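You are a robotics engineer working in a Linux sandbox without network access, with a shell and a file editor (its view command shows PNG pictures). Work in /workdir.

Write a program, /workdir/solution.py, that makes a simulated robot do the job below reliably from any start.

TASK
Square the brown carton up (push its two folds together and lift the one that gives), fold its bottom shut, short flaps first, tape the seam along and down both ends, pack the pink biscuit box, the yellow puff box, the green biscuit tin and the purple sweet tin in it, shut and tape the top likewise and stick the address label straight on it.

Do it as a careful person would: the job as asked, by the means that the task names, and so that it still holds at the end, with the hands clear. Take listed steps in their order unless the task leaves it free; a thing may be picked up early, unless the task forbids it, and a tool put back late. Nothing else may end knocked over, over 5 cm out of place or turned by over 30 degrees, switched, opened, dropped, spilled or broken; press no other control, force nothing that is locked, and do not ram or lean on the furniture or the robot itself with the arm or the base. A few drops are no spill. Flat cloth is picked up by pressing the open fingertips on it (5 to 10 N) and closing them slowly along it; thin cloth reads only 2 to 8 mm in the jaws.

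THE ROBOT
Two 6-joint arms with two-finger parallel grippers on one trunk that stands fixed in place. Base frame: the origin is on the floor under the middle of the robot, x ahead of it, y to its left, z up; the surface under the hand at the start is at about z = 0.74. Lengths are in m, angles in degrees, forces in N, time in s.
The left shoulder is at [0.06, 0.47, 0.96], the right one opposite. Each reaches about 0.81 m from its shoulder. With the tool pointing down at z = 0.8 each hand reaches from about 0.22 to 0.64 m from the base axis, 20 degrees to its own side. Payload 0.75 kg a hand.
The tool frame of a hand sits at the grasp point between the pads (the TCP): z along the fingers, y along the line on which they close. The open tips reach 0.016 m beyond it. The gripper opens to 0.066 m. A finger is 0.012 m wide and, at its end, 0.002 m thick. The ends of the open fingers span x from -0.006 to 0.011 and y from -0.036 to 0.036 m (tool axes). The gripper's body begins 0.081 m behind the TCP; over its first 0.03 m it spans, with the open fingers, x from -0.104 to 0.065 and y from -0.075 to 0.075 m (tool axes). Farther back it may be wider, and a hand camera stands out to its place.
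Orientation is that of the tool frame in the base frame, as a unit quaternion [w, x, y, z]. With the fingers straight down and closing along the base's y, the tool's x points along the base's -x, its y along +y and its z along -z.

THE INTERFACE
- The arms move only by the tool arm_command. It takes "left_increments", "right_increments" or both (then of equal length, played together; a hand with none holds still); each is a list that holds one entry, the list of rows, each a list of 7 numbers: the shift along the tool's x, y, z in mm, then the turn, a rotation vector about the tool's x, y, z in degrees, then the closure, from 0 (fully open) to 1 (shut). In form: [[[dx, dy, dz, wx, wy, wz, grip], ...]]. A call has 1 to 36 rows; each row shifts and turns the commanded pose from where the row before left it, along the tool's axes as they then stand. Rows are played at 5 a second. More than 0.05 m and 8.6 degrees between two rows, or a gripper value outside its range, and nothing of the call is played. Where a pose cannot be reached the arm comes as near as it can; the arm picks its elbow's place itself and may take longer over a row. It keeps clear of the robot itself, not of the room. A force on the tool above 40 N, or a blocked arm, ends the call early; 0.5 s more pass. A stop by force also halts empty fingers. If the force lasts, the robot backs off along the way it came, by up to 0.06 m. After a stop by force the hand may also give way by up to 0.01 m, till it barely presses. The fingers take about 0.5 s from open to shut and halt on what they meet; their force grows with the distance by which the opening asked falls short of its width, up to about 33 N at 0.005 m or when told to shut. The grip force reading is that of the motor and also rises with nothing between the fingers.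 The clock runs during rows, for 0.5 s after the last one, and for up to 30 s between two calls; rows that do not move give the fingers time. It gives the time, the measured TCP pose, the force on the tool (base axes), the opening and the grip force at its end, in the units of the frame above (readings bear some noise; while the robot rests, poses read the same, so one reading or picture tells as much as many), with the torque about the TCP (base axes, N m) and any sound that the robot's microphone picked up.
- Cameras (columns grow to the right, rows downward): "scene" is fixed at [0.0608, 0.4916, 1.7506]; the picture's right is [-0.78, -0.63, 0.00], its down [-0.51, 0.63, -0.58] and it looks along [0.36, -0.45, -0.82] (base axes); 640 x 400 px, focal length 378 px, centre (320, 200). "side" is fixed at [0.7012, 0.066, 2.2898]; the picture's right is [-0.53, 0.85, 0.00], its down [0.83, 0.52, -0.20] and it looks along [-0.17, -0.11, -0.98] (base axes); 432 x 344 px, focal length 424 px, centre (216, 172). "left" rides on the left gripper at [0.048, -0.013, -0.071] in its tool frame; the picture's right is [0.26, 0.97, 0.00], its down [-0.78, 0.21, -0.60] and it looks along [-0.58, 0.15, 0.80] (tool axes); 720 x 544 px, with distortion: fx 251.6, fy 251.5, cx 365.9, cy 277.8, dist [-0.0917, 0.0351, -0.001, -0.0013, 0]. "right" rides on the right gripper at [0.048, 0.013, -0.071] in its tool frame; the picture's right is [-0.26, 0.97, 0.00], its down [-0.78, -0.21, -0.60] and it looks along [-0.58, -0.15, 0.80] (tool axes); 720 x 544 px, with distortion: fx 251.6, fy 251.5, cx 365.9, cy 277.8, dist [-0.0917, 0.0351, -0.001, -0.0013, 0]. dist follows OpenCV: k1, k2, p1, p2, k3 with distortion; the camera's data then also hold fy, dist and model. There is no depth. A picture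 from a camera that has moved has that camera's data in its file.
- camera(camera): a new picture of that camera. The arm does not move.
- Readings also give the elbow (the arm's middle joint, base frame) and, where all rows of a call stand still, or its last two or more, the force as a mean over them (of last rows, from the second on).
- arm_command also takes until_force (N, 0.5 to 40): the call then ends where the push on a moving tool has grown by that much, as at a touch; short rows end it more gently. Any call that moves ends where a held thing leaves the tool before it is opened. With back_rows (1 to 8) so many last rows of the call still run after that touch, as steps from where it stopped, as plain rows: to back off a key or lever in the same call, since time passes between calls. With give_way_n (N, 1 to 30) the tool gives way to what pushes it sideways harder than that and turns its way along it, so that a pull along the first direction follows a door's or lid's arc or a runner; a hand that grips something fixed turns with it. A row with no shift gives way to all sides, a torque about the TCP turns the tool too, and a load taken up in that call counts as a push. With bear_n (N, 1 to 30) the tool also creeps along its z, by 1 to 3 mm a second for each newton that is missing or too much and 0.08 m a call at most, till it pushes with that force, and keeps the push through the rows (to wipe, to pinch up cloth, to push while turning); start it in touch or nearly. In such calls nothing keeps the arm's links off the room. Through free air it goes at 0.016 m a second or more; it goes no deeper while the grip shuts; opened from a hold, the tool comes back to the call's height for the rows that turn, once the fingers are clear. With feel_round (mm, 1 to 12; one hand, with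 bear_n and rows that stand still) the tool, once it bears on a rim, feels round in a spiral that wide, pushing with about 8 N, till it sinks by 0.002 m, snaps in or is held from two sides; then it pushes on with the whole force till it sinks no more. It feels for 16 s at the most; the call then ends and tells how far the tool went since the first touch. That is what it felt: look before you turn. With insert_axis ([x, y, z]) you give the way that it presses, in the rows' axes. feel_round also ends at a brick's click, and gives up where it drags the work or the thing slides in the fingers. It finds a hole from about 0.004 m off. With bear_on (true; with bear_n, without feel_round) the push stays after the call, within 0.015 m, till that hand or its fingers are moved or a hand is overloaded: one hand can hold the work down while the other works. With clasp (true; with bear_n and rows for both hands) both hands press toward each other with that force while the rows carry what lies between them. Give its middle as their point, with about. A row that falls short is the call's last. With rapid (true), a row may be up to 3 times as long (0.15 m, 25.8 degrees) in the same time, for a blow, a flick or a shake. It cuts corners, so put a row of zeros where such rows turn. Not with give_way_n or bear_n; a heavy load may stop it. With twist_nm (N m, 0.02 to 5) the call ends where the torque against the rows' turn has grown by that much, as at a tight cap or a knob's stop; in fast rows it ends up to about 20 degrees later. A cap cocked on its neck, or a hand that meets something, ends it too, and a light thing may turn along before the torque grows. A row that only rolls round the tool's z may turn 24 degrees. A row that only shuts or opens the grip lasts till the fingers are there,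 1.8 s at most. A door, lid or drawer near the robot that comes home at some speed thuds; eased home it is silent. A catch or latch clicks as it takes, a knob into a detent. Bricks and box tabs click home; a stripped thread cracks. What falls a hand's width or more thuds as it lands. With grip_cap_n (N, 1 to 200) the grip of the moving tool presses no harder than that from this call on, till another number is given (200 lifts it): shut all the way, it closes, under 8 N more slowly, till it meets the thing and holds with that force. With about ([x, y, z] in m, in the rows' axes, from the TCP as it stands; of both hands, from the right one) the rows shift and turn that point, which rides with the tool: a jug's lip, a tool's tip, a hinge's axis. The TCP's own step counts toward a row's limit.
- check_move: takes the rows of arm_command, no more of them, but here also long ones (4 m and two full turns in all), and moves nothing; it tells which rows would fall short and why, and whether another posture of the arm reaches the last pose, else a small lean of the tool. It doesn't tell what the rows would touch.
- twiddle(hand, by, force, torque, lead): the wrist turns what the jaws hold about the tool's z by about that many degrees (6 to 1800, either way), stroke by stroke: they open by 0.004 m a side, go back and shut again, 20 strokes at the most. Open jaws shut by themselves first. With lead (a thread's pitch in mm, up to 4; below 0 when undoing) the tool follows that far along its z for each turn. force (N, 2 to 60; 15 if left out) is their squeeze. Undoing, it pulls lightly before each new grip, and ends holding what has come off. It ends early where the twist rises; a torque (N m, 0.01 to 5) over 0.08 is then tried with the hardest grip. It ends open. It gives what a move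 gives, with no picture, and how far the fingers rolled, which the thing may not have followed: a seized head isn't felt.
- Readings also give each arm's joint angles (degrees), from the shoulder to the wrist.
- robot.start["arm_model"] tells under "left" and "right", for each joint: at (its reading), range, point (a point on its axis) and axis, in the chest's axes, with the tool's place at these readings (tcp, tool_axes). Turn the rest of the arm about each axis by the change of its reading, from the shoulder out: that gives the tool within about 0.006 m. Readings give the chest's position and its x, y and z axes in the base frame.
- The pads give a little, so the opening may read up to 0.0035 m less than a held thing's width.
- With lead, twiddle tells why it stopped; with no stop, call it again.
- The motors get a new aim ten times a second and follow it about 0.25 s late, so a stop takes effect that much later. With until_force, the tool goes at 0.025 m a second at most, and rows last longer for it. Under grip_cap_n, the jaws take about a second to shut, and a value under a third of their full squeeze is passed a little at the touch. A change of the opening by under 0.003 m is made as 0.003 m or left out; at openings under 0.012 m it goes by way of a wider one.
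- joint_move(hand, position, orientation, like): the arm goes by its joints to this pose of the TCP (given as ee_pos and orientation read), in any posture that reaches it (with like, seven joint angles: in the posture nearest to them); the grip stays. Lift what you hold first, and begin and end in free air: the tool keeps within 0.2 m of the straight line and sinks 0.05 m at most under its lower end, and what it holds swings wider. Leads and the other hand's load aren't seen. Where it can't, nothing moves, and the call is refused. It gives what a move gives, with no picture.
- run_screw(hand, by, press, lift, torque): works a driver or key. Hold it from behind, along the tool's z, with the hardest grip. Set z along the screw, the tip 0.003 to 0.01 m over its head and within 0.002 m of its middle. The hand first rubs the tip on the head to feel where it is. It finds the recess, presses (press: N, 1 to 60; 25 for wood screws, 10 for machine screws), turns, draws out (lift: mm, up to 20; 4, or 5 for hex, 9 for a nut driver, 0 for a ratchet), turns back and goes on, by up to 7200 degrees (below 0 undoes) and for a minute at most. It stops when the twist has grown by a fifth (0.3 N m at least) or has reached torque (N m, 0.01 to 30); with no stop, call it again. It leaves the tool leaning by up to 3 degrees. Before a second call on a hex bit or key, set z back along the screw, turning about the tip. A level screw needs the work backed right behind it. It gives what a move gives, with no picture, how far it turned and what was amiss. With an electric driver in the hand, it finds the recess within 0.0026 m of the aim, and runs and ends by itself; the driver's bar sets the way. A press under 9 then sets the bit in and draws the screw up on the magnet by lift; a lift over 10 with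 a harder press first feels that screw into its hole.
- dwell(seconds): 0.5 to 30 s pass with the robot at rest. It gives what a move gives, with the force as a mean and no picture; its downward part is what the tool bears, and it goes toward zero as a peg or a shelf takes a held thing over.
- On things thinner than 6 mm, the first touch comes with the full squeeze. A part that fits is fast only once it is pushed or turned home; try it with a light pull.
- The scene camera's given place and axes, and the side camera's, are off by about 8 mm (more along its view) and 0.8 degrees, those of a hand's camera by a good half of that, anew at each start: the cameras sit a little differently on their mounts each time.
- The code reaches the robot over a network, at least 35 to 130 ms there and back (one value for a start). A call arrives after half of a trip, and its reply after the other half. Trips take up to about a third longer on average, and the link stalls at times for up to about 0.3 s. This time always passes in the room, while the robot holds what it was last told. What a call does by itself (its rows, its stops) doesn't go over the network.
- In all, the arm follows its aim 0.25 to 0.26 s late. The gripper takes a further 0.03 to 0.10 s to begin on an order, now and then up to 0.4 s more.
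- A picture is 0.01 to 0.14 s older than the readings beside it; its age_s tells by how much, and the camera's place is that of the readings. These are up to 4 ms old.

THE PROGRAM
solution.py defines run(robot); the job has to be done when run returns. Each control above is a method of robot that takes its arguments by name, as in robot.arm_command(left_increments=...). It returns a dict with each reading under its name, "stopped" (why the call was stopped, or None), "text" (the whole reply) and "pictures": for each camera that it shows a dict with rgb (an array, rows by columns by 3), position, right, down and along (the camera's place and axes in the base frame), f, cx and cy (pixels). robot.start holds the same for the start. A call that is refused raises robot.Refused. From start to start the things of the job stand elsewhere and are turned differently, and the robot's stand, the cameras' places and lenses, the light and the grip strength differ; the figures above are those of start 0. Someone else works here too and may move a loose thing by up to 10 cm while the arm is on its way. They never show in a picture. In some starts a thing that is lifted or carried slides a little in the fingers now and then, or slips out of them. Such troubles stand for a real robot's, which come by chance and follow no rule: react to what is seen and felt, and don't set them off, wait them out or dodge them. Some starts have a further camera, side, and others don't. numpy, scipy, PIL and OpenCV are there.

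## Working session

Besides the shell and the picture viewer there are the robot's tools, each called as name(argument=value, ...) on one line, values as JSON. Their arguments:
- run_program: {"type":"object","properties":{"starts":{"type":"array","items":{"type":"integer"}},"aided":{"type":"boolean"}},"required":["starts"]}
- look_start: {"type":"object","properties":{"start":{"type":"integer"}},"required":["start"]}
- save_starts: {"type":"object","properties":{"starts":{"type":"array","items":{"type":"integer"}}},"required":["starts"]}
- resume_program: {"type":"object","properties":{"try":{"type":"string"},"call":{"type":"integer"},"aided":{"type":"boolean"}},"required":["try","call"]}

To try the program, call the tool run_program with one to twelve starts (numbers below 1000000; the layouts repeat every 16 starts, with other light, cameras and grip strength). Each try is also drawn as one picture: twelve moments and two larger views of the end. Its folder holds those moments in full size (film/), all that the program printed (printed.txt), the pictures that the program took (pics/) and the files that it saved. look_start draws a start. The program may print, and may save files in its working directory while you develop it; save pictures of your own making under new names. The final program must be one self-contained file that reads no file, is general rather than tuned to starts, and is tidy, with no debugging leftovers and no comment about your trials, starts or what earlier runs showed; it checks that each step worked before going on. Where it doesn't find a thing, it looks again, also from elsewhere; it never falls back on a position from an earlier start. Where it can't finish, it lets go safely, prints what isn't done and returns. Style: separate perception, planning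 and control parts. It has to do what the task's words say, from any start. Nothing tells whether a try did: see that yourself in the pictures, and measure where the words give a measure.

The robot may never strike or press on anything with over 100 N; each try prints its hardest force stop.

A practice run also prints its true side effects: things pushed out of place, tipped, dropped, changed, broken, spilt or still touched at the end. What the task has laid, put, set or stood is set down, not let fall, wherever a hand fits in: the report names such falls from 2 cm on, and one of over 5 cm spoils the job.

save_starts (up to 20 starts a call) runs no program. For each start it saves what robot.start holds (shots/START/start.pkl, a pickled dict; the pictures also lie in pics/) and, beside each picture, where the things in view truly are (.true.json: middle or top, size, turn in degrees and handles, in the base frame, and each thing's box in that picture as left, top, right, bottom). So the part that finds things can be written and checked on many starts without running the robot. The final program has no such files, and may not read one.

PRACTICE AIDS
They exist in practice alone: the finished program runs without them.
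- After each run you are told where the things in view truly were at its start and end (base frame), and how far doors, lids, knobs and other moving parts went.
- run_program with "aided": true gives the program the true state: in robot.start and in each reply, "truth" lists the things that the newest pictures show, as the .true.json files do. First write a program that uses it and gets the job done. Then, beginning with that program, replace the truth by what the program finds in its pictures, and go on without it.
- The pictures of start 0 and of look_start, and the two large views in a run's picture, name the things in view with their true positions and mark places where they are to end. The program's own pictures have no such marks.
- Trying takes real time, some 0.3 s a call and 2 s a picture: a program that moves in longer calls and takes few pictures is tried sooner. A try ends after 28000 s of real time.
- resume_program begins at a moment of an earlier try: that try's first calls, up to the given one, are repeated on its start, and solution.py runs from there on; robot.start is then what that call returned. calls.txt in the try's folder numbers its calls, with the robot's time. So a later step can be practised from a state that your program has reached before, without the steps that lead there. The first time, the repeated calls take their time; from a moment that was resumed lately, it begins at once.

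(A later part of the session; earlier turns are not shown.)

View /workdir/v/a.png

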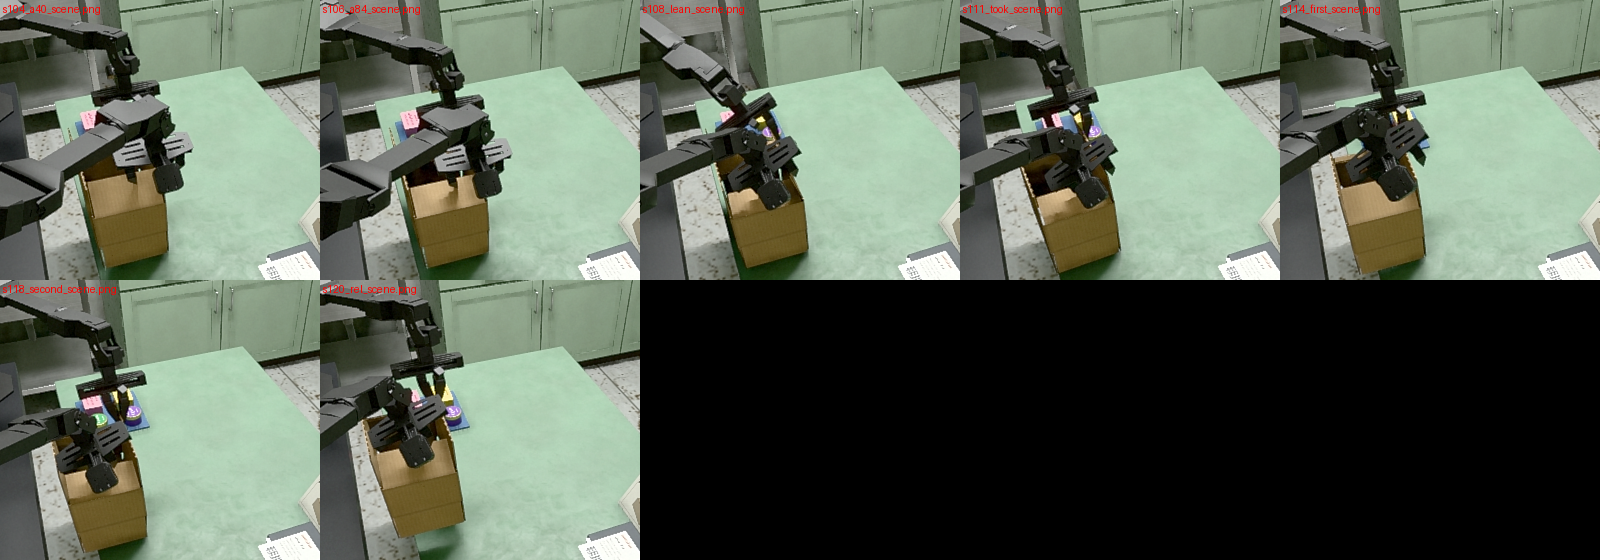

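```bash
cd /workdir/dev; ls; cat a_geom.py; cat c_control.py
```

```text
a_geom.py
base0.py
c_control.py
cal.pkl
cal0.py
cal1.py
cal2.py
cal3.py
dv.py
e1.py
e2.py
e3.py
e4.py
fr.py
fr2.py
harness.py
last
mk
mont.py
stiff.py
t1.py
import numpy as np
import cv2
from scipy.ndimage import map_coordinates
from scipy.optimize import least_squares
from scipy.spatial.transform import Rotation

# ======================================================================
# Geometry and kinematics
# ======================================================================

X, Y, Z = np.eye(3)
SIDE = {"left": 1, "right": -1}
TABLE = 0.74
JOINT_RANGE = np.array([[-175, 175], [-104, 70], [2, 178], [-175, 175], [-105, 126], [-175, 175]], float)
UPPER_ARM, UPPER_ARM_BEND = np.hypot(0.3, 0.06), np.arctan2(0.06, 0.3)
FOREARM, HAND_LENGTH = 0.3, 0.2
TIP = 0.016


class Trouble(Exception):
    """A step of the job cannot be done or did not work."""


def unit(v):
    v = np.asarray(v, float)
    return v / np.linalg.norm(v)


def sind(deg):
    return np.sin(np.radians(deg))


def cosd(deg):
    return np.cos(np.radians(deg))


def wrap(deg, period=360.0):
    return (deg + period / 2) % period - period / 2


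def heading(v):
    return np.degrees(np.arctan2(v[1], v[0]))


def rot_x(deg):
    c, s = cosd(deg), sind(deg)
    return np.array([[1, 0, 0], [0, c, -s], [0, s, c]])


def rot_y(deg):
    c, s = cosd(deg), sind(deg)
    return np.array([[c, 0, s], [0, 1, 0], [-s, 0, c]])


def rot_z(deg):
    c, s = cosd(deg), sind(deg)
    return np.array([[c, -s, 0], [s, c, 0], [0, 0, 1]])


def rot_vec(degrees):
    return cv2.Rodrigues(np.radians(np.asarray(degrees, float)))[0]


def turn_of(R):
    """Rotation vector of a matrix, in degrees."""
    return np.degrees(Rotation.from_matrix(R).as_rotvec())


def pose(p=(0, 0, 0), R=None):
    T = np.eye(4)
    T[:3, 3] = p
    if R is not None:
        T[:3, :3] = R
    return T


def flat_pose(x, y, yaw, z=TABLE):
    return pose((x, y, z), rot_z(yaw))


def small_pose(v):
    """Pose from a shift in mm and a rotation vector in degrees."""
    return pose(np.asarray(v[:3]) / 1000, rot_vec(v[3:6]))


def inv(T):
    return pose(-T[:3, :3].T @ T[:3, 3], T[:3, :3].T)


def at(T, points):
    return np.asarray(points, float) @ T[:3, :3].T + T[:3, 3]


def shifted(T, d):
    return pose(T[:3, 3] + np.asarray(d, float), T[:3, :3])


def about(point, R):
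    """The motion that turns by R about a point."""
    point = np.asarray(point, float)
    return pose(point - R @ point, R)


def blend(A, B, t):
    R = A[:3, :3] @ rot_vec(turn_of(A[:3, :3].T @ B[:3, :3]) * t)
    return pose(A[:3, 3] * (1 - t) + B[:3, 3] * t, R)


def square_up(R):
    u, _, v = np.linalg.svd(R)
    return u @ v


def tool(azimuth, tilt, roll=0.0):
    """Fingers leaning by tilt from straight down toward azimuth; at roll 0 the camera is on the low side."""
    return rot_z(azimuth) @ rot_y(180 - tilt) @ rot_z(roll)


def tip_pose(point, R):
    """The tool pose that has the middle of the fingertips at a point."""
    return pose(np.asarray(point, float) - TIP * R[:, 2], R)


def shoulder(hand):
    return np.array([0.06, 0.47 * SIDE[hand], 0.96])


def arm_frames(hand, q):
    """Shoulder, elbow, wrist and TCP, and the frame after each joint."""
    s = SIDE[hand]
    R1 = rot_z(-s * q[0])
    R2 = R1 @ rot_y(q[1])
    R3 = R2 @ rot_y(q[2])
    R4 = R3 @ rot_z(-s * q[3])
    R5 = R4 @ rot_y(q[4])
    R6 = R5 @ rot_z(-s * q[5])
    elbow = shoulder(hand) + R2 @ (0.06, 0, 0.3)
    wrist = elbow + FOREARM * R3[:, 2]
    return (shoulder(hand), elbow, wrist, wrist + HAND_LENGTH * R6[:, 2]), (R1, R2, R3, R4, R5, R6)


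def forward(hand, q):
    points, frames = arm_frames(hand, q)
    return pose(points[3], frames[5])


def inverse(hand, T, near=None):
    """Joint angles for a tool pose (the wrist posture closest to near), or None if it is too far."""
    s, R = SIDE[hand], T[:3, :3]
    w = T[:3, 3] - HAND_LENGTH * R[:, 2] - shoulder(hand)
    c = (w @ w - UPPER_ARM ** 2 - FOREARM ** 2) / (2 * UPPER_ARM * FOREARM)
    if abs(c) > 1:
        return None
    bend = np.arccos(c)
    lean = np.arctan2(np.hypot(w[0], w[1]), w[2]) - np.arctan2(FOREARM * np.sin(bend), UPPER_ARM + FOREARM * c)
    swing, lift, elbow = heading(w), np.degrees(lean - UPPER_ARM_BEND), np.degrees(bend + UPPER_ARM_BEND)
    M = (rot_z(swing) @ rot_y(lift + elbow)).T @ R
    pitch = np.degrees(np.arccos(np.clip(M[2, 2], -1, 1)))
    found = [np.array([-s * swing, lift, elbow, -s * heading(k * M[:2, 2]), k * pitch,
                       -s * heading((-k * M[2, 0], k * M[2, 1]))]) for k in (1, -1)]
    return found[0] if near is None else min(found, key=lambda q: np.abs(q - near).sum())


def room_in_joints(q):
    """Degrees to the nearest joint limit; a nearly straight elbow counts as one."""
    if q is None:
        return -90.0
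    return float(min(np.min(q - JOINT_RANGE[:, 0]), np.min(JOINT_RANGE[:, 1] - q), q[2] - 18))


def jacobian(hand, q):
    (p0, p1, p2, p3), R = arm_frames(hand, q)
    s = SIDE[hand]
    axes = np.array([-s * R[0][:, 2], R[1][:, 1], R[2][:, 1], -s * R[3][:, 2], R[4][:, 1], -s * R[5][:, 2]])
    return np.vstack([np.cross(axes, p3 - np.array([p0, p0, p1, p2, p2, p2])).T, axes.T])


def gravity_torques(hand, q, load):
    """Joint torques from the arm's weight and a load (mass, place in the tool frame)."""
    (p0, p1, p2, p3), R = arm_frames(hand, q)
    J = jacobian(hand, q)
    masses = [(0.8, (p0 + p1) / 2 + 0.05 * R[1][:, 2], 2), (0.7, (p1 + p2) / 2, 3),
              (0.75, p2 + R[5] @ (-0.01, 0, 0.09), 6), (load[0], p3 + R[5] @ load[1], 6)]
    torques = np.zeros(6)
    for mass, centre, joints in masses:
        weight = -9.81 * mass * Z
        torques[:joints] += (J.T @ np.r_[weight, np.cross(centre - p3, weight)])[:joints]
    return torques


# ======================================================================
# Control
# ======================================================================

ROW_TIME, ROW_SHIFT, ROW_TURN, CALL_ROWS = 0.2, 0.042, 7.0, 36
FULL_OPENING = 0.066
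JOINT_GIVE = np.array([0.9, 0.14, 0.15, 0.55, 0.55, 1.0])     # degrees per N m
JOINT_PLAY = np.array([0.06, 0.27, 0.27, 0.1, 0.17, 0.12])    # degrees, from friction
PLAY_PER_TORQUE = np.array([0, 0.06, 0, 0, 0, 0])
NO_LOAD = (0.0, np.zeros(3))
OPEN, SHUT = 0.0, 1.0


def closure(opening):
    return float(np.clip(1 - opening / FULL_OPENING, 0, 1))


def camera_mount(hand):
    s = SIDE[hand]
    axes = [[0.256 * s, -0.776, -0.5763], [0.9666, 0.2063 * s, 0.152 * s], [0.001 * s, -0.596, 0.803]]
    return pose((0.048, -0.0133 * s, -0.0707), square_up(np.array(axes)))


class Arm:
    """One arm: its calibration, its last readings and the command that it holds."""

    def __init__(self, hand):
        self.hand = hand
        self.offsets = np.zeros(6)
        self.mount = camera_mount(hand)
        self.read = None
        self.aim = None
        self.command = None
        self.lean = np.zeros(6)
        self.grip = OPEN
        self.load = NO_LOAD
        self.push = np.zeros(3)
        self.width = FULL_OPENING
        self.force = np.zeros(3)

    def take_readings(self, reply):
        joints = np.array(reply[self.hand + "_joint angles"], float)[[0, 1, 3, 4, 5, 6]]
        J = jacobian(self.hand, joints)[:3]
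        miss = np.array(reply[self.hand + "_ee_pos"]) - forward(self.hand, joints)[:3, 3]
        self.read = joints + np.degrees(J.T @ np.linalg.solve(J @ J.T + 0.01 * np.eye(3), miss))
        self.width = reply[self.hand + "_width"]
        self.force = np.array(reply.get(self.hand + "_mean force") or reply[self.hand + "_wrist_force"], float)
        self.torque = np.array(reply[self.hand + "_ft_torque"], float)

    @property
    def joints(self):
        return self.read + self.offsets

    @property
    def pose(self):
        return forward(self.hand, self.joints)

    @property
    def goal(self):
        return forward(self.hand, self.aim)

    def command_for(self, q, lean):
        """The pose to command so that the soft joints come to rest at q."""
        torques = gravity_torques(self.hand, q, self.load)
        play = JOINT_PLAY + PLAY_PER_TORQUE * np.abs(torques)
        torques = torques - jacobian(self.hand, q)[:3].T @ self.push
        return forward(self.hand, q - self.offsets - JOINT_GIVE * torques + play * lean)

    def joints_along(self, poses):
        q, path = self.aim, []
        for T in poses:
            q = inverse(self.hand, T, q)
            if room_in_joints(None if q is None else q - self.offsets) < 0:
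                raise Trouble(f"the {self.hand} hand cannot reach {np.round(T[:3, 3], 3)}")
            path.append(q)
        return path


def row_between(A, B, grip):
    D = inv(A) @ B
    return [*(D[:3, 3] * 1000).tolist(), *turn_of(D[:3, :3]).tolist(), float(grip)]


def rows_needed(A, B, speed):
    """How many rows the step takes at a speed in m/s; turns are slowed in proportion."""
    step = min(ROW_SHIFT, speed * ROW_TIME)
    turn = min(ROW_TURN, 1.5 + 250 * step)
    return max(np.linalg.norm(B[:3, 3] - A[:3, 3]) / step, np.linalg.norm(turn_of(A[:3, :3].T @ B[:3, :3])) / turn)


class Body:
    """Both arms and the link to the robot."""

    def __init__(self, robot):
        self.robot = robot
        self.arms = {hand: Arm(hand) for hand in SIDE}
        self.note(robot.start)

    def note(self, reply):
        self.reply = reply
        for arm in self.arms.values():
            arm.take_readings(reply)
        return reply

    def place(self, hand, T):
        """Go to a pose by a joint move, after which the commanded pose is known exactly."""
        arm = self.arms[hand]
        q = inverse(hand, T, arm.joints)
        lean = np.clip((q - arm.joints) / 0.3, -1, 1)
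        command = arm.command_for(q, lean)
        x, y, z, w = Rotation.from_matrix(command[:3, :3]).as_quat()
        like = np.insert(q - arm.offsets, 2, 0.0)
        self.note(self.robot.joint_move(hand=hand, position=command[:3, 3].tolist(),
                                        orientation=[w, x, y, z], like=like.tolist()))
        arm.aim, arm.lean, arm.command = q, lean, command

    def play(self, paths, grips=None, **options):
        """Play joint paths, one entry a row. Returns why they were stopped, or None."""
        count = max(len(path) for path in paths.values())
        steps = {}
        for hand, path in paths.items():
            arm = self.arms[hand]
            grip = (grips or {}).get(hand, arm.grip)
            grip = [grip] * count if np.isscalar(grip) else list(grip) + [grip[-1]] * count
            q, lean, steps[hand] = arm.aim, arm.lean, []
            for i in range(count):
                ahead = path[min(i, len(path) - 1)]
                lean, q = np.clip(lean + (ahead - q) / 0.15, -1, 1), ahead
                steps[hand].append((q, lean, arm.command_for(q, lean), grip[i]))
        steps = self.split_long_rows(steps)
        count = len(next(iter(steps.values())))
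        size = int(np.ceil(count / np.ceil(count / CALL_ROWS)))
        for first in range(0, count, size):
            stopped = self.send({hand: s[first:first + size] for hand, s in steps.items()}, options)
            if stopped:
                return stopped
        return None

    def split_long_rows(self, steps):
        before = {hand: (arm.aim, arm.lean, arm.command, arm.grip) for hand, arm in self.arms.items()}
        result = {hand: [] for hand in steps}
        for row in zip(*steps.values()):
            pairs = {hand: (before[hand], step) for hand, step in zip(steps, row)}
            parts = int(max(rows_needed(a[2], b[2], 1.0) for a, b in pairs.values()) / 1.17) + 1
            for hand, (a, b) in pairs.items():
                for t in np.arange(1, parts + 1) / parts:
                    result[hand].append((a[0] + (b[0] - a[0]) * t, b[1], blend(a[2], b[2], t), b[3]))
                before[hand] = b
        return result

    def send(self, steps, options):
        rows = {}
        for hand, part in steps.items():
            commands = [self.arms[hand].command] + [step[2] for step in part]
            rows[hand + "_increments"] = [[row_between(A, step[2], step[3]) for A, step in zip(commands, part)]]
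        reply = self.note(self.robot.arm_command(**rows, **options))
        stopped = reply["stopped"]
        for hand, part in steps.items():
            arm = self.arms[hand]
            if stopped:
                self.follow_stop(arm, part, stopped)
            else:
                arm.aim, arm.lean, arm.command, arm.grip = part[-1]
        return stopped

    def follow_stop(self, arm, part, why):
        """Work out where a stop has left the commanded pose."""
        measured = forward(arm.hand, arm.read)
        digits = why.split("row ")[1].split()[0].strip(":,;") if "row " in why else ""
        row = min(int(digits), len(part)) - 1 if digits.isdigit() else len(part) - 1
        arm.grip, arm.lean = part[row][3], part[row][1]
        if "row's line" in why:
            line = [arm.command] + [step[2] for step in part]
            along = [blend(line[row], line[row + 1], t) for t in np.linspace(-2, 1, 61)]
            arm.command = min(along, key=lambda T: np.linalg.norm(T[:3, 3] - measured[:3, 3]))
        else:
            arm.command = measured
        arm.aim = arm.joints

    def move(self, speed=0.2, grips=None, until_force=None, **waypoints):
        """Straight tool moves through waypoints; with both hands the waypoints are passed together."""
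        waypoints = {hand: [w] if isinstance(w, np.ndarray) else list(w) for hand, w in waypoints.items()}
        last = {hand: self.arms[hand].goal for hand in waypoints}
        legs = [{hand: w[min(i, len(w) - 1)] for hand, w in waypoints.items()}
                for i in range(max(len(w) for w in waypoints.values()))]
        ends = [last] + legs
        lengths = [max(1e-6, *(rows_needed(a[h], b[h], speed) for h in a)) for a, b in zip(ends, legs)]
        lengths = [np.ceil(n) if n > 1.5 else n for n in lengths]
        marks = np.r_[0, np.cumsum(lengths)]
        poses = {hand: [] for hand in waypoints}
        for s in np.linspace(0, marks[-1], max(1, int(np.ceil(marks[-1] - 1e-3))) + 1)[1:]:
            i = min(len(legs) - 1, int(np.searchsorted(marks, s) - 1))
            for hand in poses:
                poses[hand].append(blend(ends[i][hand], legs[i][hand], (s - marks[i]) / lengths[i]))
        paths = {hand: self.arms[hand].joints_along(p) for hand, p in poses.items()}
        return self.play(paths, grips, **({"until_force": until_force} if until_force else {}))

    def swing(self, grips=None, **targets):
        """Free moves that are straight in the joints."""
        ends = {hand: inverse(hand, T) if T.ndim == 2 else T for hand, T in targets.items()}
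        if any(room_in_joints(q) < 0 for q in ends.values()):
            raise Trouble("a pose is out of reach")
        count = 1
        for hand, q in ends.items():
            start = self.arms[hand].aim
            poses = [forward(hand, start + (q - start) * t) for t in np.linspace(0, 1, 9)]
            count = max(count, int(8 * max(rows_needed(A, B, 1.0) for A, B in zip(poses, poses[1:]))) + 1)
        return self.play({hand: [self.arms[hand].aim + (q - self.arms[hand].aim) * (i + 1) / count for i in range(count)]
                          for hand, q in ends.items()}, grips)

    def hold(self, rows=1, cap=None, **grips):
        """Stand still and work the fingers."""
        return self.play({hand: [self.arms[hand].aim] * rows for hand in grips}, grips,
                         **({"grip_cap_n": cap} if cap else {}))
```

```bash
cd /workdir/dev; cat harness.py; cat e4.py; cat mk; cat last; cat dv.py
```

```text
# ---- development harness (not part of the final program)
import pickle, os, sys, time, traceback, json
np.set_printoptions(precision=3, suppress=True, linewidth=220)
LOG = open('log.txt', 'w')
def log(*a): print(*a, file=LOG, flush=True)
class Tap:
    def __init__(s, robot): s.r = robot; s.start = robot.start; s.Refused = robot.Refused; s.n = 0; s.truth = {}; s.clock = robot.start.get('clock', 0); s.see(robot.start)
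    def see(s, r):
        s.clock = r.get('clock', s.clock)
        for t in r.get('truth') or []: s.truth[t['name']] = dict(t, at=s.clock)
    def __getattr__(s, name):
        def f(**k):
            r = getattr(s.r, name)(**k); s.n += 1; s.see(r)
            extra = [l for l in r['text'].split('\n') if not l.startswith(('left_', 'right_', 'chest', 'clock', 'right joints', 'left joints', 'stops so far', 'taken'))]
            if extra: log('   !', s.n, r.get('clock'), ' | '.join(extra)[:330])
            return r
        return f
def tstate(tap):
    T = tap.truth; c = T.get('brown carton', {}); s = f"carton {c.get('centre')} yaw {c.get('yaw')} tilt {c.get('tilt')} "
    for n, t in sorted(T.items()):
        if 'now' in t: s += ''.join(w[0] for w in n.split()[2:]) + ('=' if t['at'] >= tap.clock - 0.01 else '~') + f"{t['now']:.0f} "
    return s
def snap(b, tag, cams=('scene',)):
    for c in cams:
        r = b.robot.camera(camera=c); p = r['pictures'][c]
        cv2.imwrite(f's{b.robot.n:03d}_{tag}_{c}.png', p['rgb'][:, :, ::-1])
        pickle.dump((p, {h: (a.read, a.offsets, a.mount, a.width) for h, a in b.arms.items()}, b.robot.truth), open(f's{b.robot.n:03d}_{tag}_{c}.pkl', 'wb'))
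    log(b.robot.n, tag, tstate(b.robot))
def status(b, tag='', hands=SIDE):
    for h in hands:
        a = b.arms[h]; log(b.robot.n, tag, h[0], 'p', a.pose[:3, 3], 'err', ((a.pose - a.goal)[:3, 3] * 1000).round(1), 'F', a.force.round(1), 'M', a.torque, 'w', a.width)
def save(b, tag, **extra):
    pickle.dump((b.robot.n, {h: a.__dict__ for h, a in b.arms.items()}, b.robot.truth, extra), open(f'state_{tag}.pkl', 'wb')); log('== saved', tag, 'call', b.robot.n)
def restore(b, path):
    n, arms, truth, extra = pickle.load(open(path, 'rb')); b.robot.n = n; b.robot.truth = {**truth, **b.robot.truth}
    for h in arms: b.arms[h].__dict__.update(arms[h])
    return extra
CAL = {2: {'left': ([1.36, .45, -.21, -4.33, .06, -2.65], [2.86, 2.88, 3.28, -.21, .06, .06]), 'right': ([-.95, .35, -.5, 1.15, 1.65, -.18], [-2.67, 3.84, 7.05, .62, 0, .02])}}
def known(b, st=2):
    for h, a in b.arms.items(): a.offsets = np.array(CAL[st][h][0]); a.mount = camera_mount(h) @ small_pose(CAL[st][h][1])
REC=[]
def run(robot):
    b = Body(Tap(robot)); send = b.send
    def spy(steps, options):
        r = send(steps, options)
        for h, a in b.arms.items():
            if a.command is not None: REC.append((b.robot.n, h, r, a.command.copy(), a.read.copy(), a.force.copy(), a.torque.copy(), a.aim.copy(), a.offsets.copy(), a.lean.copy()))
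        return r
    b.send = spy
    try: experiment(b)
    except Exception: log(traceback.format_exc()); print('EXC')
    pickle.dump(REC, open('rec.pkl', 'wb'))
def cp(point,R,c): return pose(np.asarray(point)-R@np.asarray(c),R)
def cp(point,R,c): return pose(np.asarray(point)-R@np.asarray(c),R)
def resync(b,hands=SIDE):
    for h in hands:
        a=b.arms[h]; a.aim=a.joints; a.lean=np.zeros(6); a.command=a.command_for(a.aim,a.lean)
def ang(b,n): return b.robot.truth['brown carton '+n]['now']
def ctr(b,n=''): return np.array(b.robot.truth[('brown carton '+n).strip()]['centre'])
def goto(b,hand,T,near=None,grip=None):
    q=inverse(hand,T,b.arms[hand].aim if near is None else np.array(near,float)); log('goto',hand,q)
    return b.swing(grips={hand:grip} if grip is not None else None,**{hand:q})
def eye(b,hand,target,dist,R):
    m=b.arms[hand].mount; d=unit((-0.12,0,1))
    return pose(np.asarray(target)-R@(m[:3,3]+dist*d),R)
def begin(b):
    known(b)
    for h,a in b.arms.items(): b.place(h,pose((0.33,0.33*SIDE[h],0.98),tool(0,0)))
def gun_true(b):
    t=b.robot.truth['blue tape gun']; return pose(t['centre'],rot_z(t['yaw']))
ROLLER=pose((0.140,-0.051,0.001),np.c_[(-cosd(55),-sind(55),0),(0,0,1),(cosd(145),sind(145),0)])
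def gun_at(H,p,travel,pitch=0): return pose(p,rot_z(travel)@rot_y(pitch))@inv(H@ROLLER)
def with_x(az,tilt,want):
    return max((tool(az,tilt,r) for r in (0,90,-90,180)),key=lambda R:R[:,0]@np.array(want,float))
def hinge(b,name):
    """frame of a flap: origin on hinge, x inward, y along hinge, z up"""
    t=b.robot.truth['brown carton '+name]; y=unit(np.array(t['axis'])*[1,1,0]); return pose(t['pivot'],np.c_[np.cross(y,Z),y,Z])
def onflap(F,a,r,v=0,off=0.0035): return at(F,(r*sind(a)-off*cosd(a),v,r*cosd(a)+off*sind(a)))
def aim_tool(z,x):
    z=unit(z); y=unit(np.cross(z,x)); return np.c_[np.cross(y,z),y,z]
def finger(point,R,w,toward,cx=0.0025):
    """tool pose with the tip of the finger on side 'toward' at point"""
    s=np.sign(R[:,1]@toward); return cp(point,R,(cx,s*(w/2+0.001),0.017))
def experiment(b):
    restore(b,'../035_start2/state_stands.pkl'); L,R=b.arms['left'],b.arms['right']
    c=(ctr(b)+ctr(b,'back wall'))/2; S=pose((c[0],c[1],0.9085)); log(c)
    def short(h,a,r=0.052,off=0.0035,lean=0,w=0.066):
        s=SIDE[h]; p=(0.025,s*(0.11-r*sind(a)+off*cosd(a)),r*cosd(a)+off*sind(a))
        return S@finger(p,rot_y(-lean)@tool(-90*s,15,180),w,-X,-0.001)
    def long(h,side,a,r,lean,w,u,tilt=15,off=0.0035):
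        s=SIDE[h]; p=(side*(0.075-r*sind(a)+off*cosd(a)),u,0.004+r*cosd(a)+off*sind(a))
        return S@finger(p,rot_y(-lean)@tool(-90*s,tilt,180),w,side*X,-0.001)
    b.swing(grips={'left':0,'right':0},**{h:inverse(h,short(h,0,0.10,off=0.03),b.arms[h].aim) for h in SIDE})
    b.move(0.1,**{h:short(h,0,off=0.015) for h in SIDE}); last=0
    for a,f in ((40,(3,0)),(84,(0,2))):
        for h in SIDE: b.arms[h].push=np.array([0,-SIDE[h]*f[0],-f[1]])
        b.move(0.05,**{h:[short(h,t) for t in np.linspace(last,a,5)] for h in SIDE}); last=a; status(b,f'a{a}'); snap(b,f'a{a}')
    ws=(0.066,0.062,0.056,0.05,0.048); ls=(5,11,17,23,27)
    b.play({h:b.arms[h].joints_along([short(h,91,lean=l,w=w) for l,w in zip(ls,ws)]) for h in SIDE},{h:[closure(w) for w in ws] for h in SIDE}); status(b,'lean'); snap(b,'lean'); save(b,'lean',S=S)
    L.push=np.zeros(3)
    b.move(0.05,left=[long('left',1,25,0.05,20,0.048,0.058),long('left',1,30,0.055,10,0.048,0.058)]); L.push=np.array([-1,0,-2.])
    b.move(0.05,left=[long('left',1,a,0.055,5,0.048,0.058) for a in (40,50)]); status(b,'took'); snap(b,'took')
    R.push=np.zeros(3); b.move(0.1,right=[shifted(R.goal,(-0.02,-0.0,0.035)),shifted(R.goal,(-0.03,-0.06,0.09))])
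    b.move(0.05,left=[long('left',1,a,0.05,0,0.002,0.058) for a in (55,70,80,90)],grips={'left':[closure(w) for w in (0.036,0.024,0.012,0.002)]}); status(b,'first'); snap(b,'first'); save(b,'first',S=S)
    b.swing(right=inverse('right',long('right',-1,0,0.10,20,0.002,-0.05,off=0.02),R.aim),grips={'right':closure(0.002)})
    b.move(0.1,right=long('right',-1,0,0.055,20,0.002,-0.05,off=0.015)); L.push=np.array([0,0,-5.]); R.push=np.array([2,0,-1.])
    b.move(0.05,left=L.goal,right=[long('right',-1,a,0.055,20,0.002,-0.05) for a in (0,20,40,60,75,90)]); status(b,'second'); snap(b,'second'); save(b,'second',S=S)
    L.push=np.zeros(3); R.push=np.zeros(3)
    b.move(0.1,**{h:shifted(b.arms[h].goal,(0,0,0.07)) for h in SIDE}); snap(b,'rel'); save(b,'rel',S=S)
#!/bin/bash
cd /workdir/dev; cat a_geom.py $(ls b_*.py 2>/dev/null) c_control.py $(ls d_*.py 2>/dev/null) harness.py $1 > ../solution.py; python3 -m py_compile ../solution.py
#!/bin/bash
cd /workdir/runs; d=$(ls -d [0-9]*/|sort|tail -1); cd $d; echo $d; cat log.txt; [ $# -gt 0 ] && python3 /workdir/dev/mont.py $(for p in $1; do ls $p; done) -g 0.75 -r ${@:2}
import pickle,glob,sys
exec(open('/workdir/dev/a_geom.py').read())
for f in sorted(glob.glob('/workdir/dev/b_*.py')): exec(open(f).read())
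exec(open('/workdir/dev/c_control.py').read())
for f in sorted(glob.glob('/workdir/dev/d_*.py')): exec(open(f).read())
np.set_printoptions(precision=3,suppress=True,linewidth=200)
def proj(p,T,X):
    c=(np.asarray(X)-T[:3,3])@T[:3,:3]; x=c[...,0]/c[...,2]; y=c[...,1]/c[...,2]
    if 'dist' in p:
        k1,k2,p1,p2,k3=p['dist']; r=x*x+y*y; f=1+k1*r+k2*r*r
        x,y=x*f+2*p1*x*y+p2*(r+2*x*x), y*f+p1*(r+2*y*y)+2*p2*x*y
    u=np.stack([p['f']*x+p['cx'],p.get('fy',p['f'])*y+p['cy']],-1); u[c[...,2]<0.005]=-1e4; return u
def ortho_view(p,T,o,ex,ey,ra,rb,res,grid=0.01,gamma=0.55):
    a=np.arange(ra[0],ra[1],res); b=np.arange(rb[1],rb[0],-res)
    P=np.asarray(o)+a[None,:,None]*np.asarray(ex)+b[:,None,None]*np.asarray(ey); u=proj(p,T,P).astype(np.float32)
    im=cv2.remap(p['rgb'],u[...,0],u[...,1],cv2.INTER_CUBIC); im=(255*(im/255.)**gamma).astype(np.uint8); ov=im.copy()
    for g in np.arange(np.ceil(ra[0]/grid)*grid,ra[1],grid):
        x=int(round((g-ra[0])/res)); cv2.line(ov,(x,0),(x,len(b)),(255,0,0),1); cv2.putText(im,f'{g*1000:.0f}',(x+1,10),0,0.33,(255,255,0),1)
    for g in np.arange(np.ceil(rb[0]/grid)*grid,rb[1],grid):
        y=int(round((rb[1]-g)/res)); cv2.line(ov,(0,y),(len(a),y),(255,0,0),1); cv2.putText(im,f'{g*1000:.0f}',(1,y-1),0,0.33,(255,255,0),1)
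    return cv2.addWeighted(im,0.7,ov,0.3,0)
def show(ims,cols=3,out='/workdir/v/a.png'):
    h=max(i.shape[0] for i in ims);w=max(i.shape[1] for i in ims);cols=min(cols,len(ims)); W=np.zeros((h*-(-len(ims)//cols),w*cols,3),np.uint8)
    for k,i in enumerate(ims): W[k//cols*h:k//cols*h+i.shape[0],k%cols*w:k%cols*w+i.shape[1]]=i
    cv2.imwrite(out,W[:,:,::-1])
def load(pat):
    f=sorted(glob.glob('/workdir/runs/'+pat))[-1]; p,arms,truth=pickle.load(open(f,'rb')); c=f[:-4].split('_')[-1]
    tcp={h:forward(h,a[0]+a[1]) for h,a in arms.items()}
    T=tcp[c]@arms[c][2] if c in arms else pose(p['position'],square_up(np.c_[p['right'],p['down'],p['along']]))
    return p,T,tcp,truth
```

```bash
cd /workdir/dev; ./last "s*_scene.png" -c 4 -s 1.5 --crop 150,40,400,260; cat ../runs/037_start2/calls.txt | tail -30
```

```text
037_start2/
[ 0.37  -0.036  0.864]
103 a40 l p [0.432 0.051 0.966] err [ 3.2  3.9 -1.1] F [-4.8 10.4 -1.2] M [-0.04 -0.03 -0.19] w 0.066
103 a40 r p [ 0.432 -0.122  0.965] err [ 2.5 -3.8 -1.9] F [-4.6 -9.2 -1.3] M [0.03 0.   0.15] w 0.066
104 a40 carton [0.294, -0.032, 0.864] yaw -89.0 tilt 90 bbf=1 btf~0 bw=93 fbf=1 ftf~0 lbf=43 ltf=0 lw=87 rbf=43 rtf=-0 rw=87 
105 a84 l p [0.436 0.033 0.937] err [6.8 6.4 2.5] F [1.1 1.  5.7] M [ 0.12  0.19 -0.15] w 0.066
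105 a84 r p [ 0.436 -0.105  0.936] err [ 6.7 -7.   2. ] F [ 1.2 -2.7  6.6] M [-0.12  0.25  0.16] w 0.066
106 a84 carton [0.298, -0.032, 0.864] yaw -89.0 tilt 90 bbf=-0 btf=3 bw=93 fbf=-0 ftf~0 lbf=76 ltf~0 lw=87 rbf=77 rtf=-0 rw=87 
107 lean l p [0.414 0.029 0.937] err [4.3 3.1 0.2] F [ 4.9 -3.5  1.9] M [-0.05  0.32  0.04] w 0.0475
107 lean r p [ 0.415 -0.1    0.939] err [ 5.5 -2.8  1.4] F [4.2 2.4 2. ] M [ 0.04  0.25 -0.05] w 0.0475
108 lean carton [0.292, -0.032, 0.864] yaw -90.0 tilt 88 bbf=16 btf~3 bw=92 fbf=-0 ftf~0 lbf=90 ltf=0 lw=88 rbf=90 rtf=-0 rw=88 
== saved lean call 108
110 took l p [0.384 0.028 0.966] err [5.6 2.4 0.9] F [ 6.9 -6.7  4.1] M [ 0.09 -0.02 -0.01] w 0.0475
110 took r p [ 0.41  -0.095  0.94 ] err [0.  2.5 2.5] F [1.  4.6 2.5] M [-0.08  0.07  0.01] w 0.0472
111 took carton [0.264, -0.039, 0.86] yaw -85.0 tilt 88 bbf=4 btf=-1 bw=92 fbf=-0 ftf~0 lbf=56 ltf~0 lw=88 rbf=85 rtf=1 rw=88 
113 first l p [0.395 0.023 0.96 ] err [ 2.2 -2.7 27.7] F [ 2.   1.3 19.5] M [ 0.39  0.   -0.1 ] w 0.0023
113 first r p [ 0.38  -0.156  1.026] err [-0.1  1.8 -1.6] F [2.4 4.5 0.2] M [ 0.04 -0.05  0.01] w 0.0472
114 first carton [0.242, -0.034, 0.866] yaw -90.0 tilt 91 bbf=2 btf=0 bw=90 fbf=-0 ftf~0 lbf=60 ltf=-0 lw=90 rbf=49 rtf~1 rw=90 
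== saved first call 114
117 second l p [0.397 0.023 0.96 ] err [ 4.  -2.8 27.3] F [ 3.1 -2.8 18.8] M [ 0.29 -0.1  -0.11] w 0.0023
117 second r p [ 0.347 -0.088  0.935] err [0.5 1.8 2.7] F [-1.6  1.7  5.5] M [-0.11  0.13 -0.01] w 0.0026
118 second carton [0.246, -0.028, 0.86] yaw -90.0 tilt 89 bbf=1 btf=6 bw=92 fbf=-0 ftf~0 lbf=53 ltf~-0 lw=88 rbf=80 rtf=1 rw=88 
== saved second call 118
120 rel carton [0.242, -0.018, 0.902] yaw -90.0 tilt 88 bbf=-1 btf=1 bw=93 fbf=-0 ftf~0 lbf=48 ltf~-0 lw=87 rbf=62 rtf=1 rw=87 
== saved rel call 120
91 128.4 s arm_command
92 129.9 s arm_command
93 131.5 s arm_command
94 133.1 s arm_command
95 133.2 s camera
96 137.8 s arm_command
97 137.8 s camera
98 139.7 s arm_command
99 141.0 s arm_command
100 141.1 s camera
101 144.3 s arm_command
102 145.6 s arm_command
103 147.3 s arm_command
104 147.3 s camera
105 148.7 s arm_command
106 148.8 s camera
107 150.9 s arm_command
108 150.9 s camera
109 152.9 s arm_command
110 154.1 s arm_command
111 154.2 s camera
112 156.4 s arm_command
113 158.4 s arm_command
114 158.4 s camera
115 159.8 s arm_command
116 161.0 s arm_command
117 163.8 s arm_command
118 163.9 s camera
119 165.3 s arm_command
120 165.3 s camera
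```

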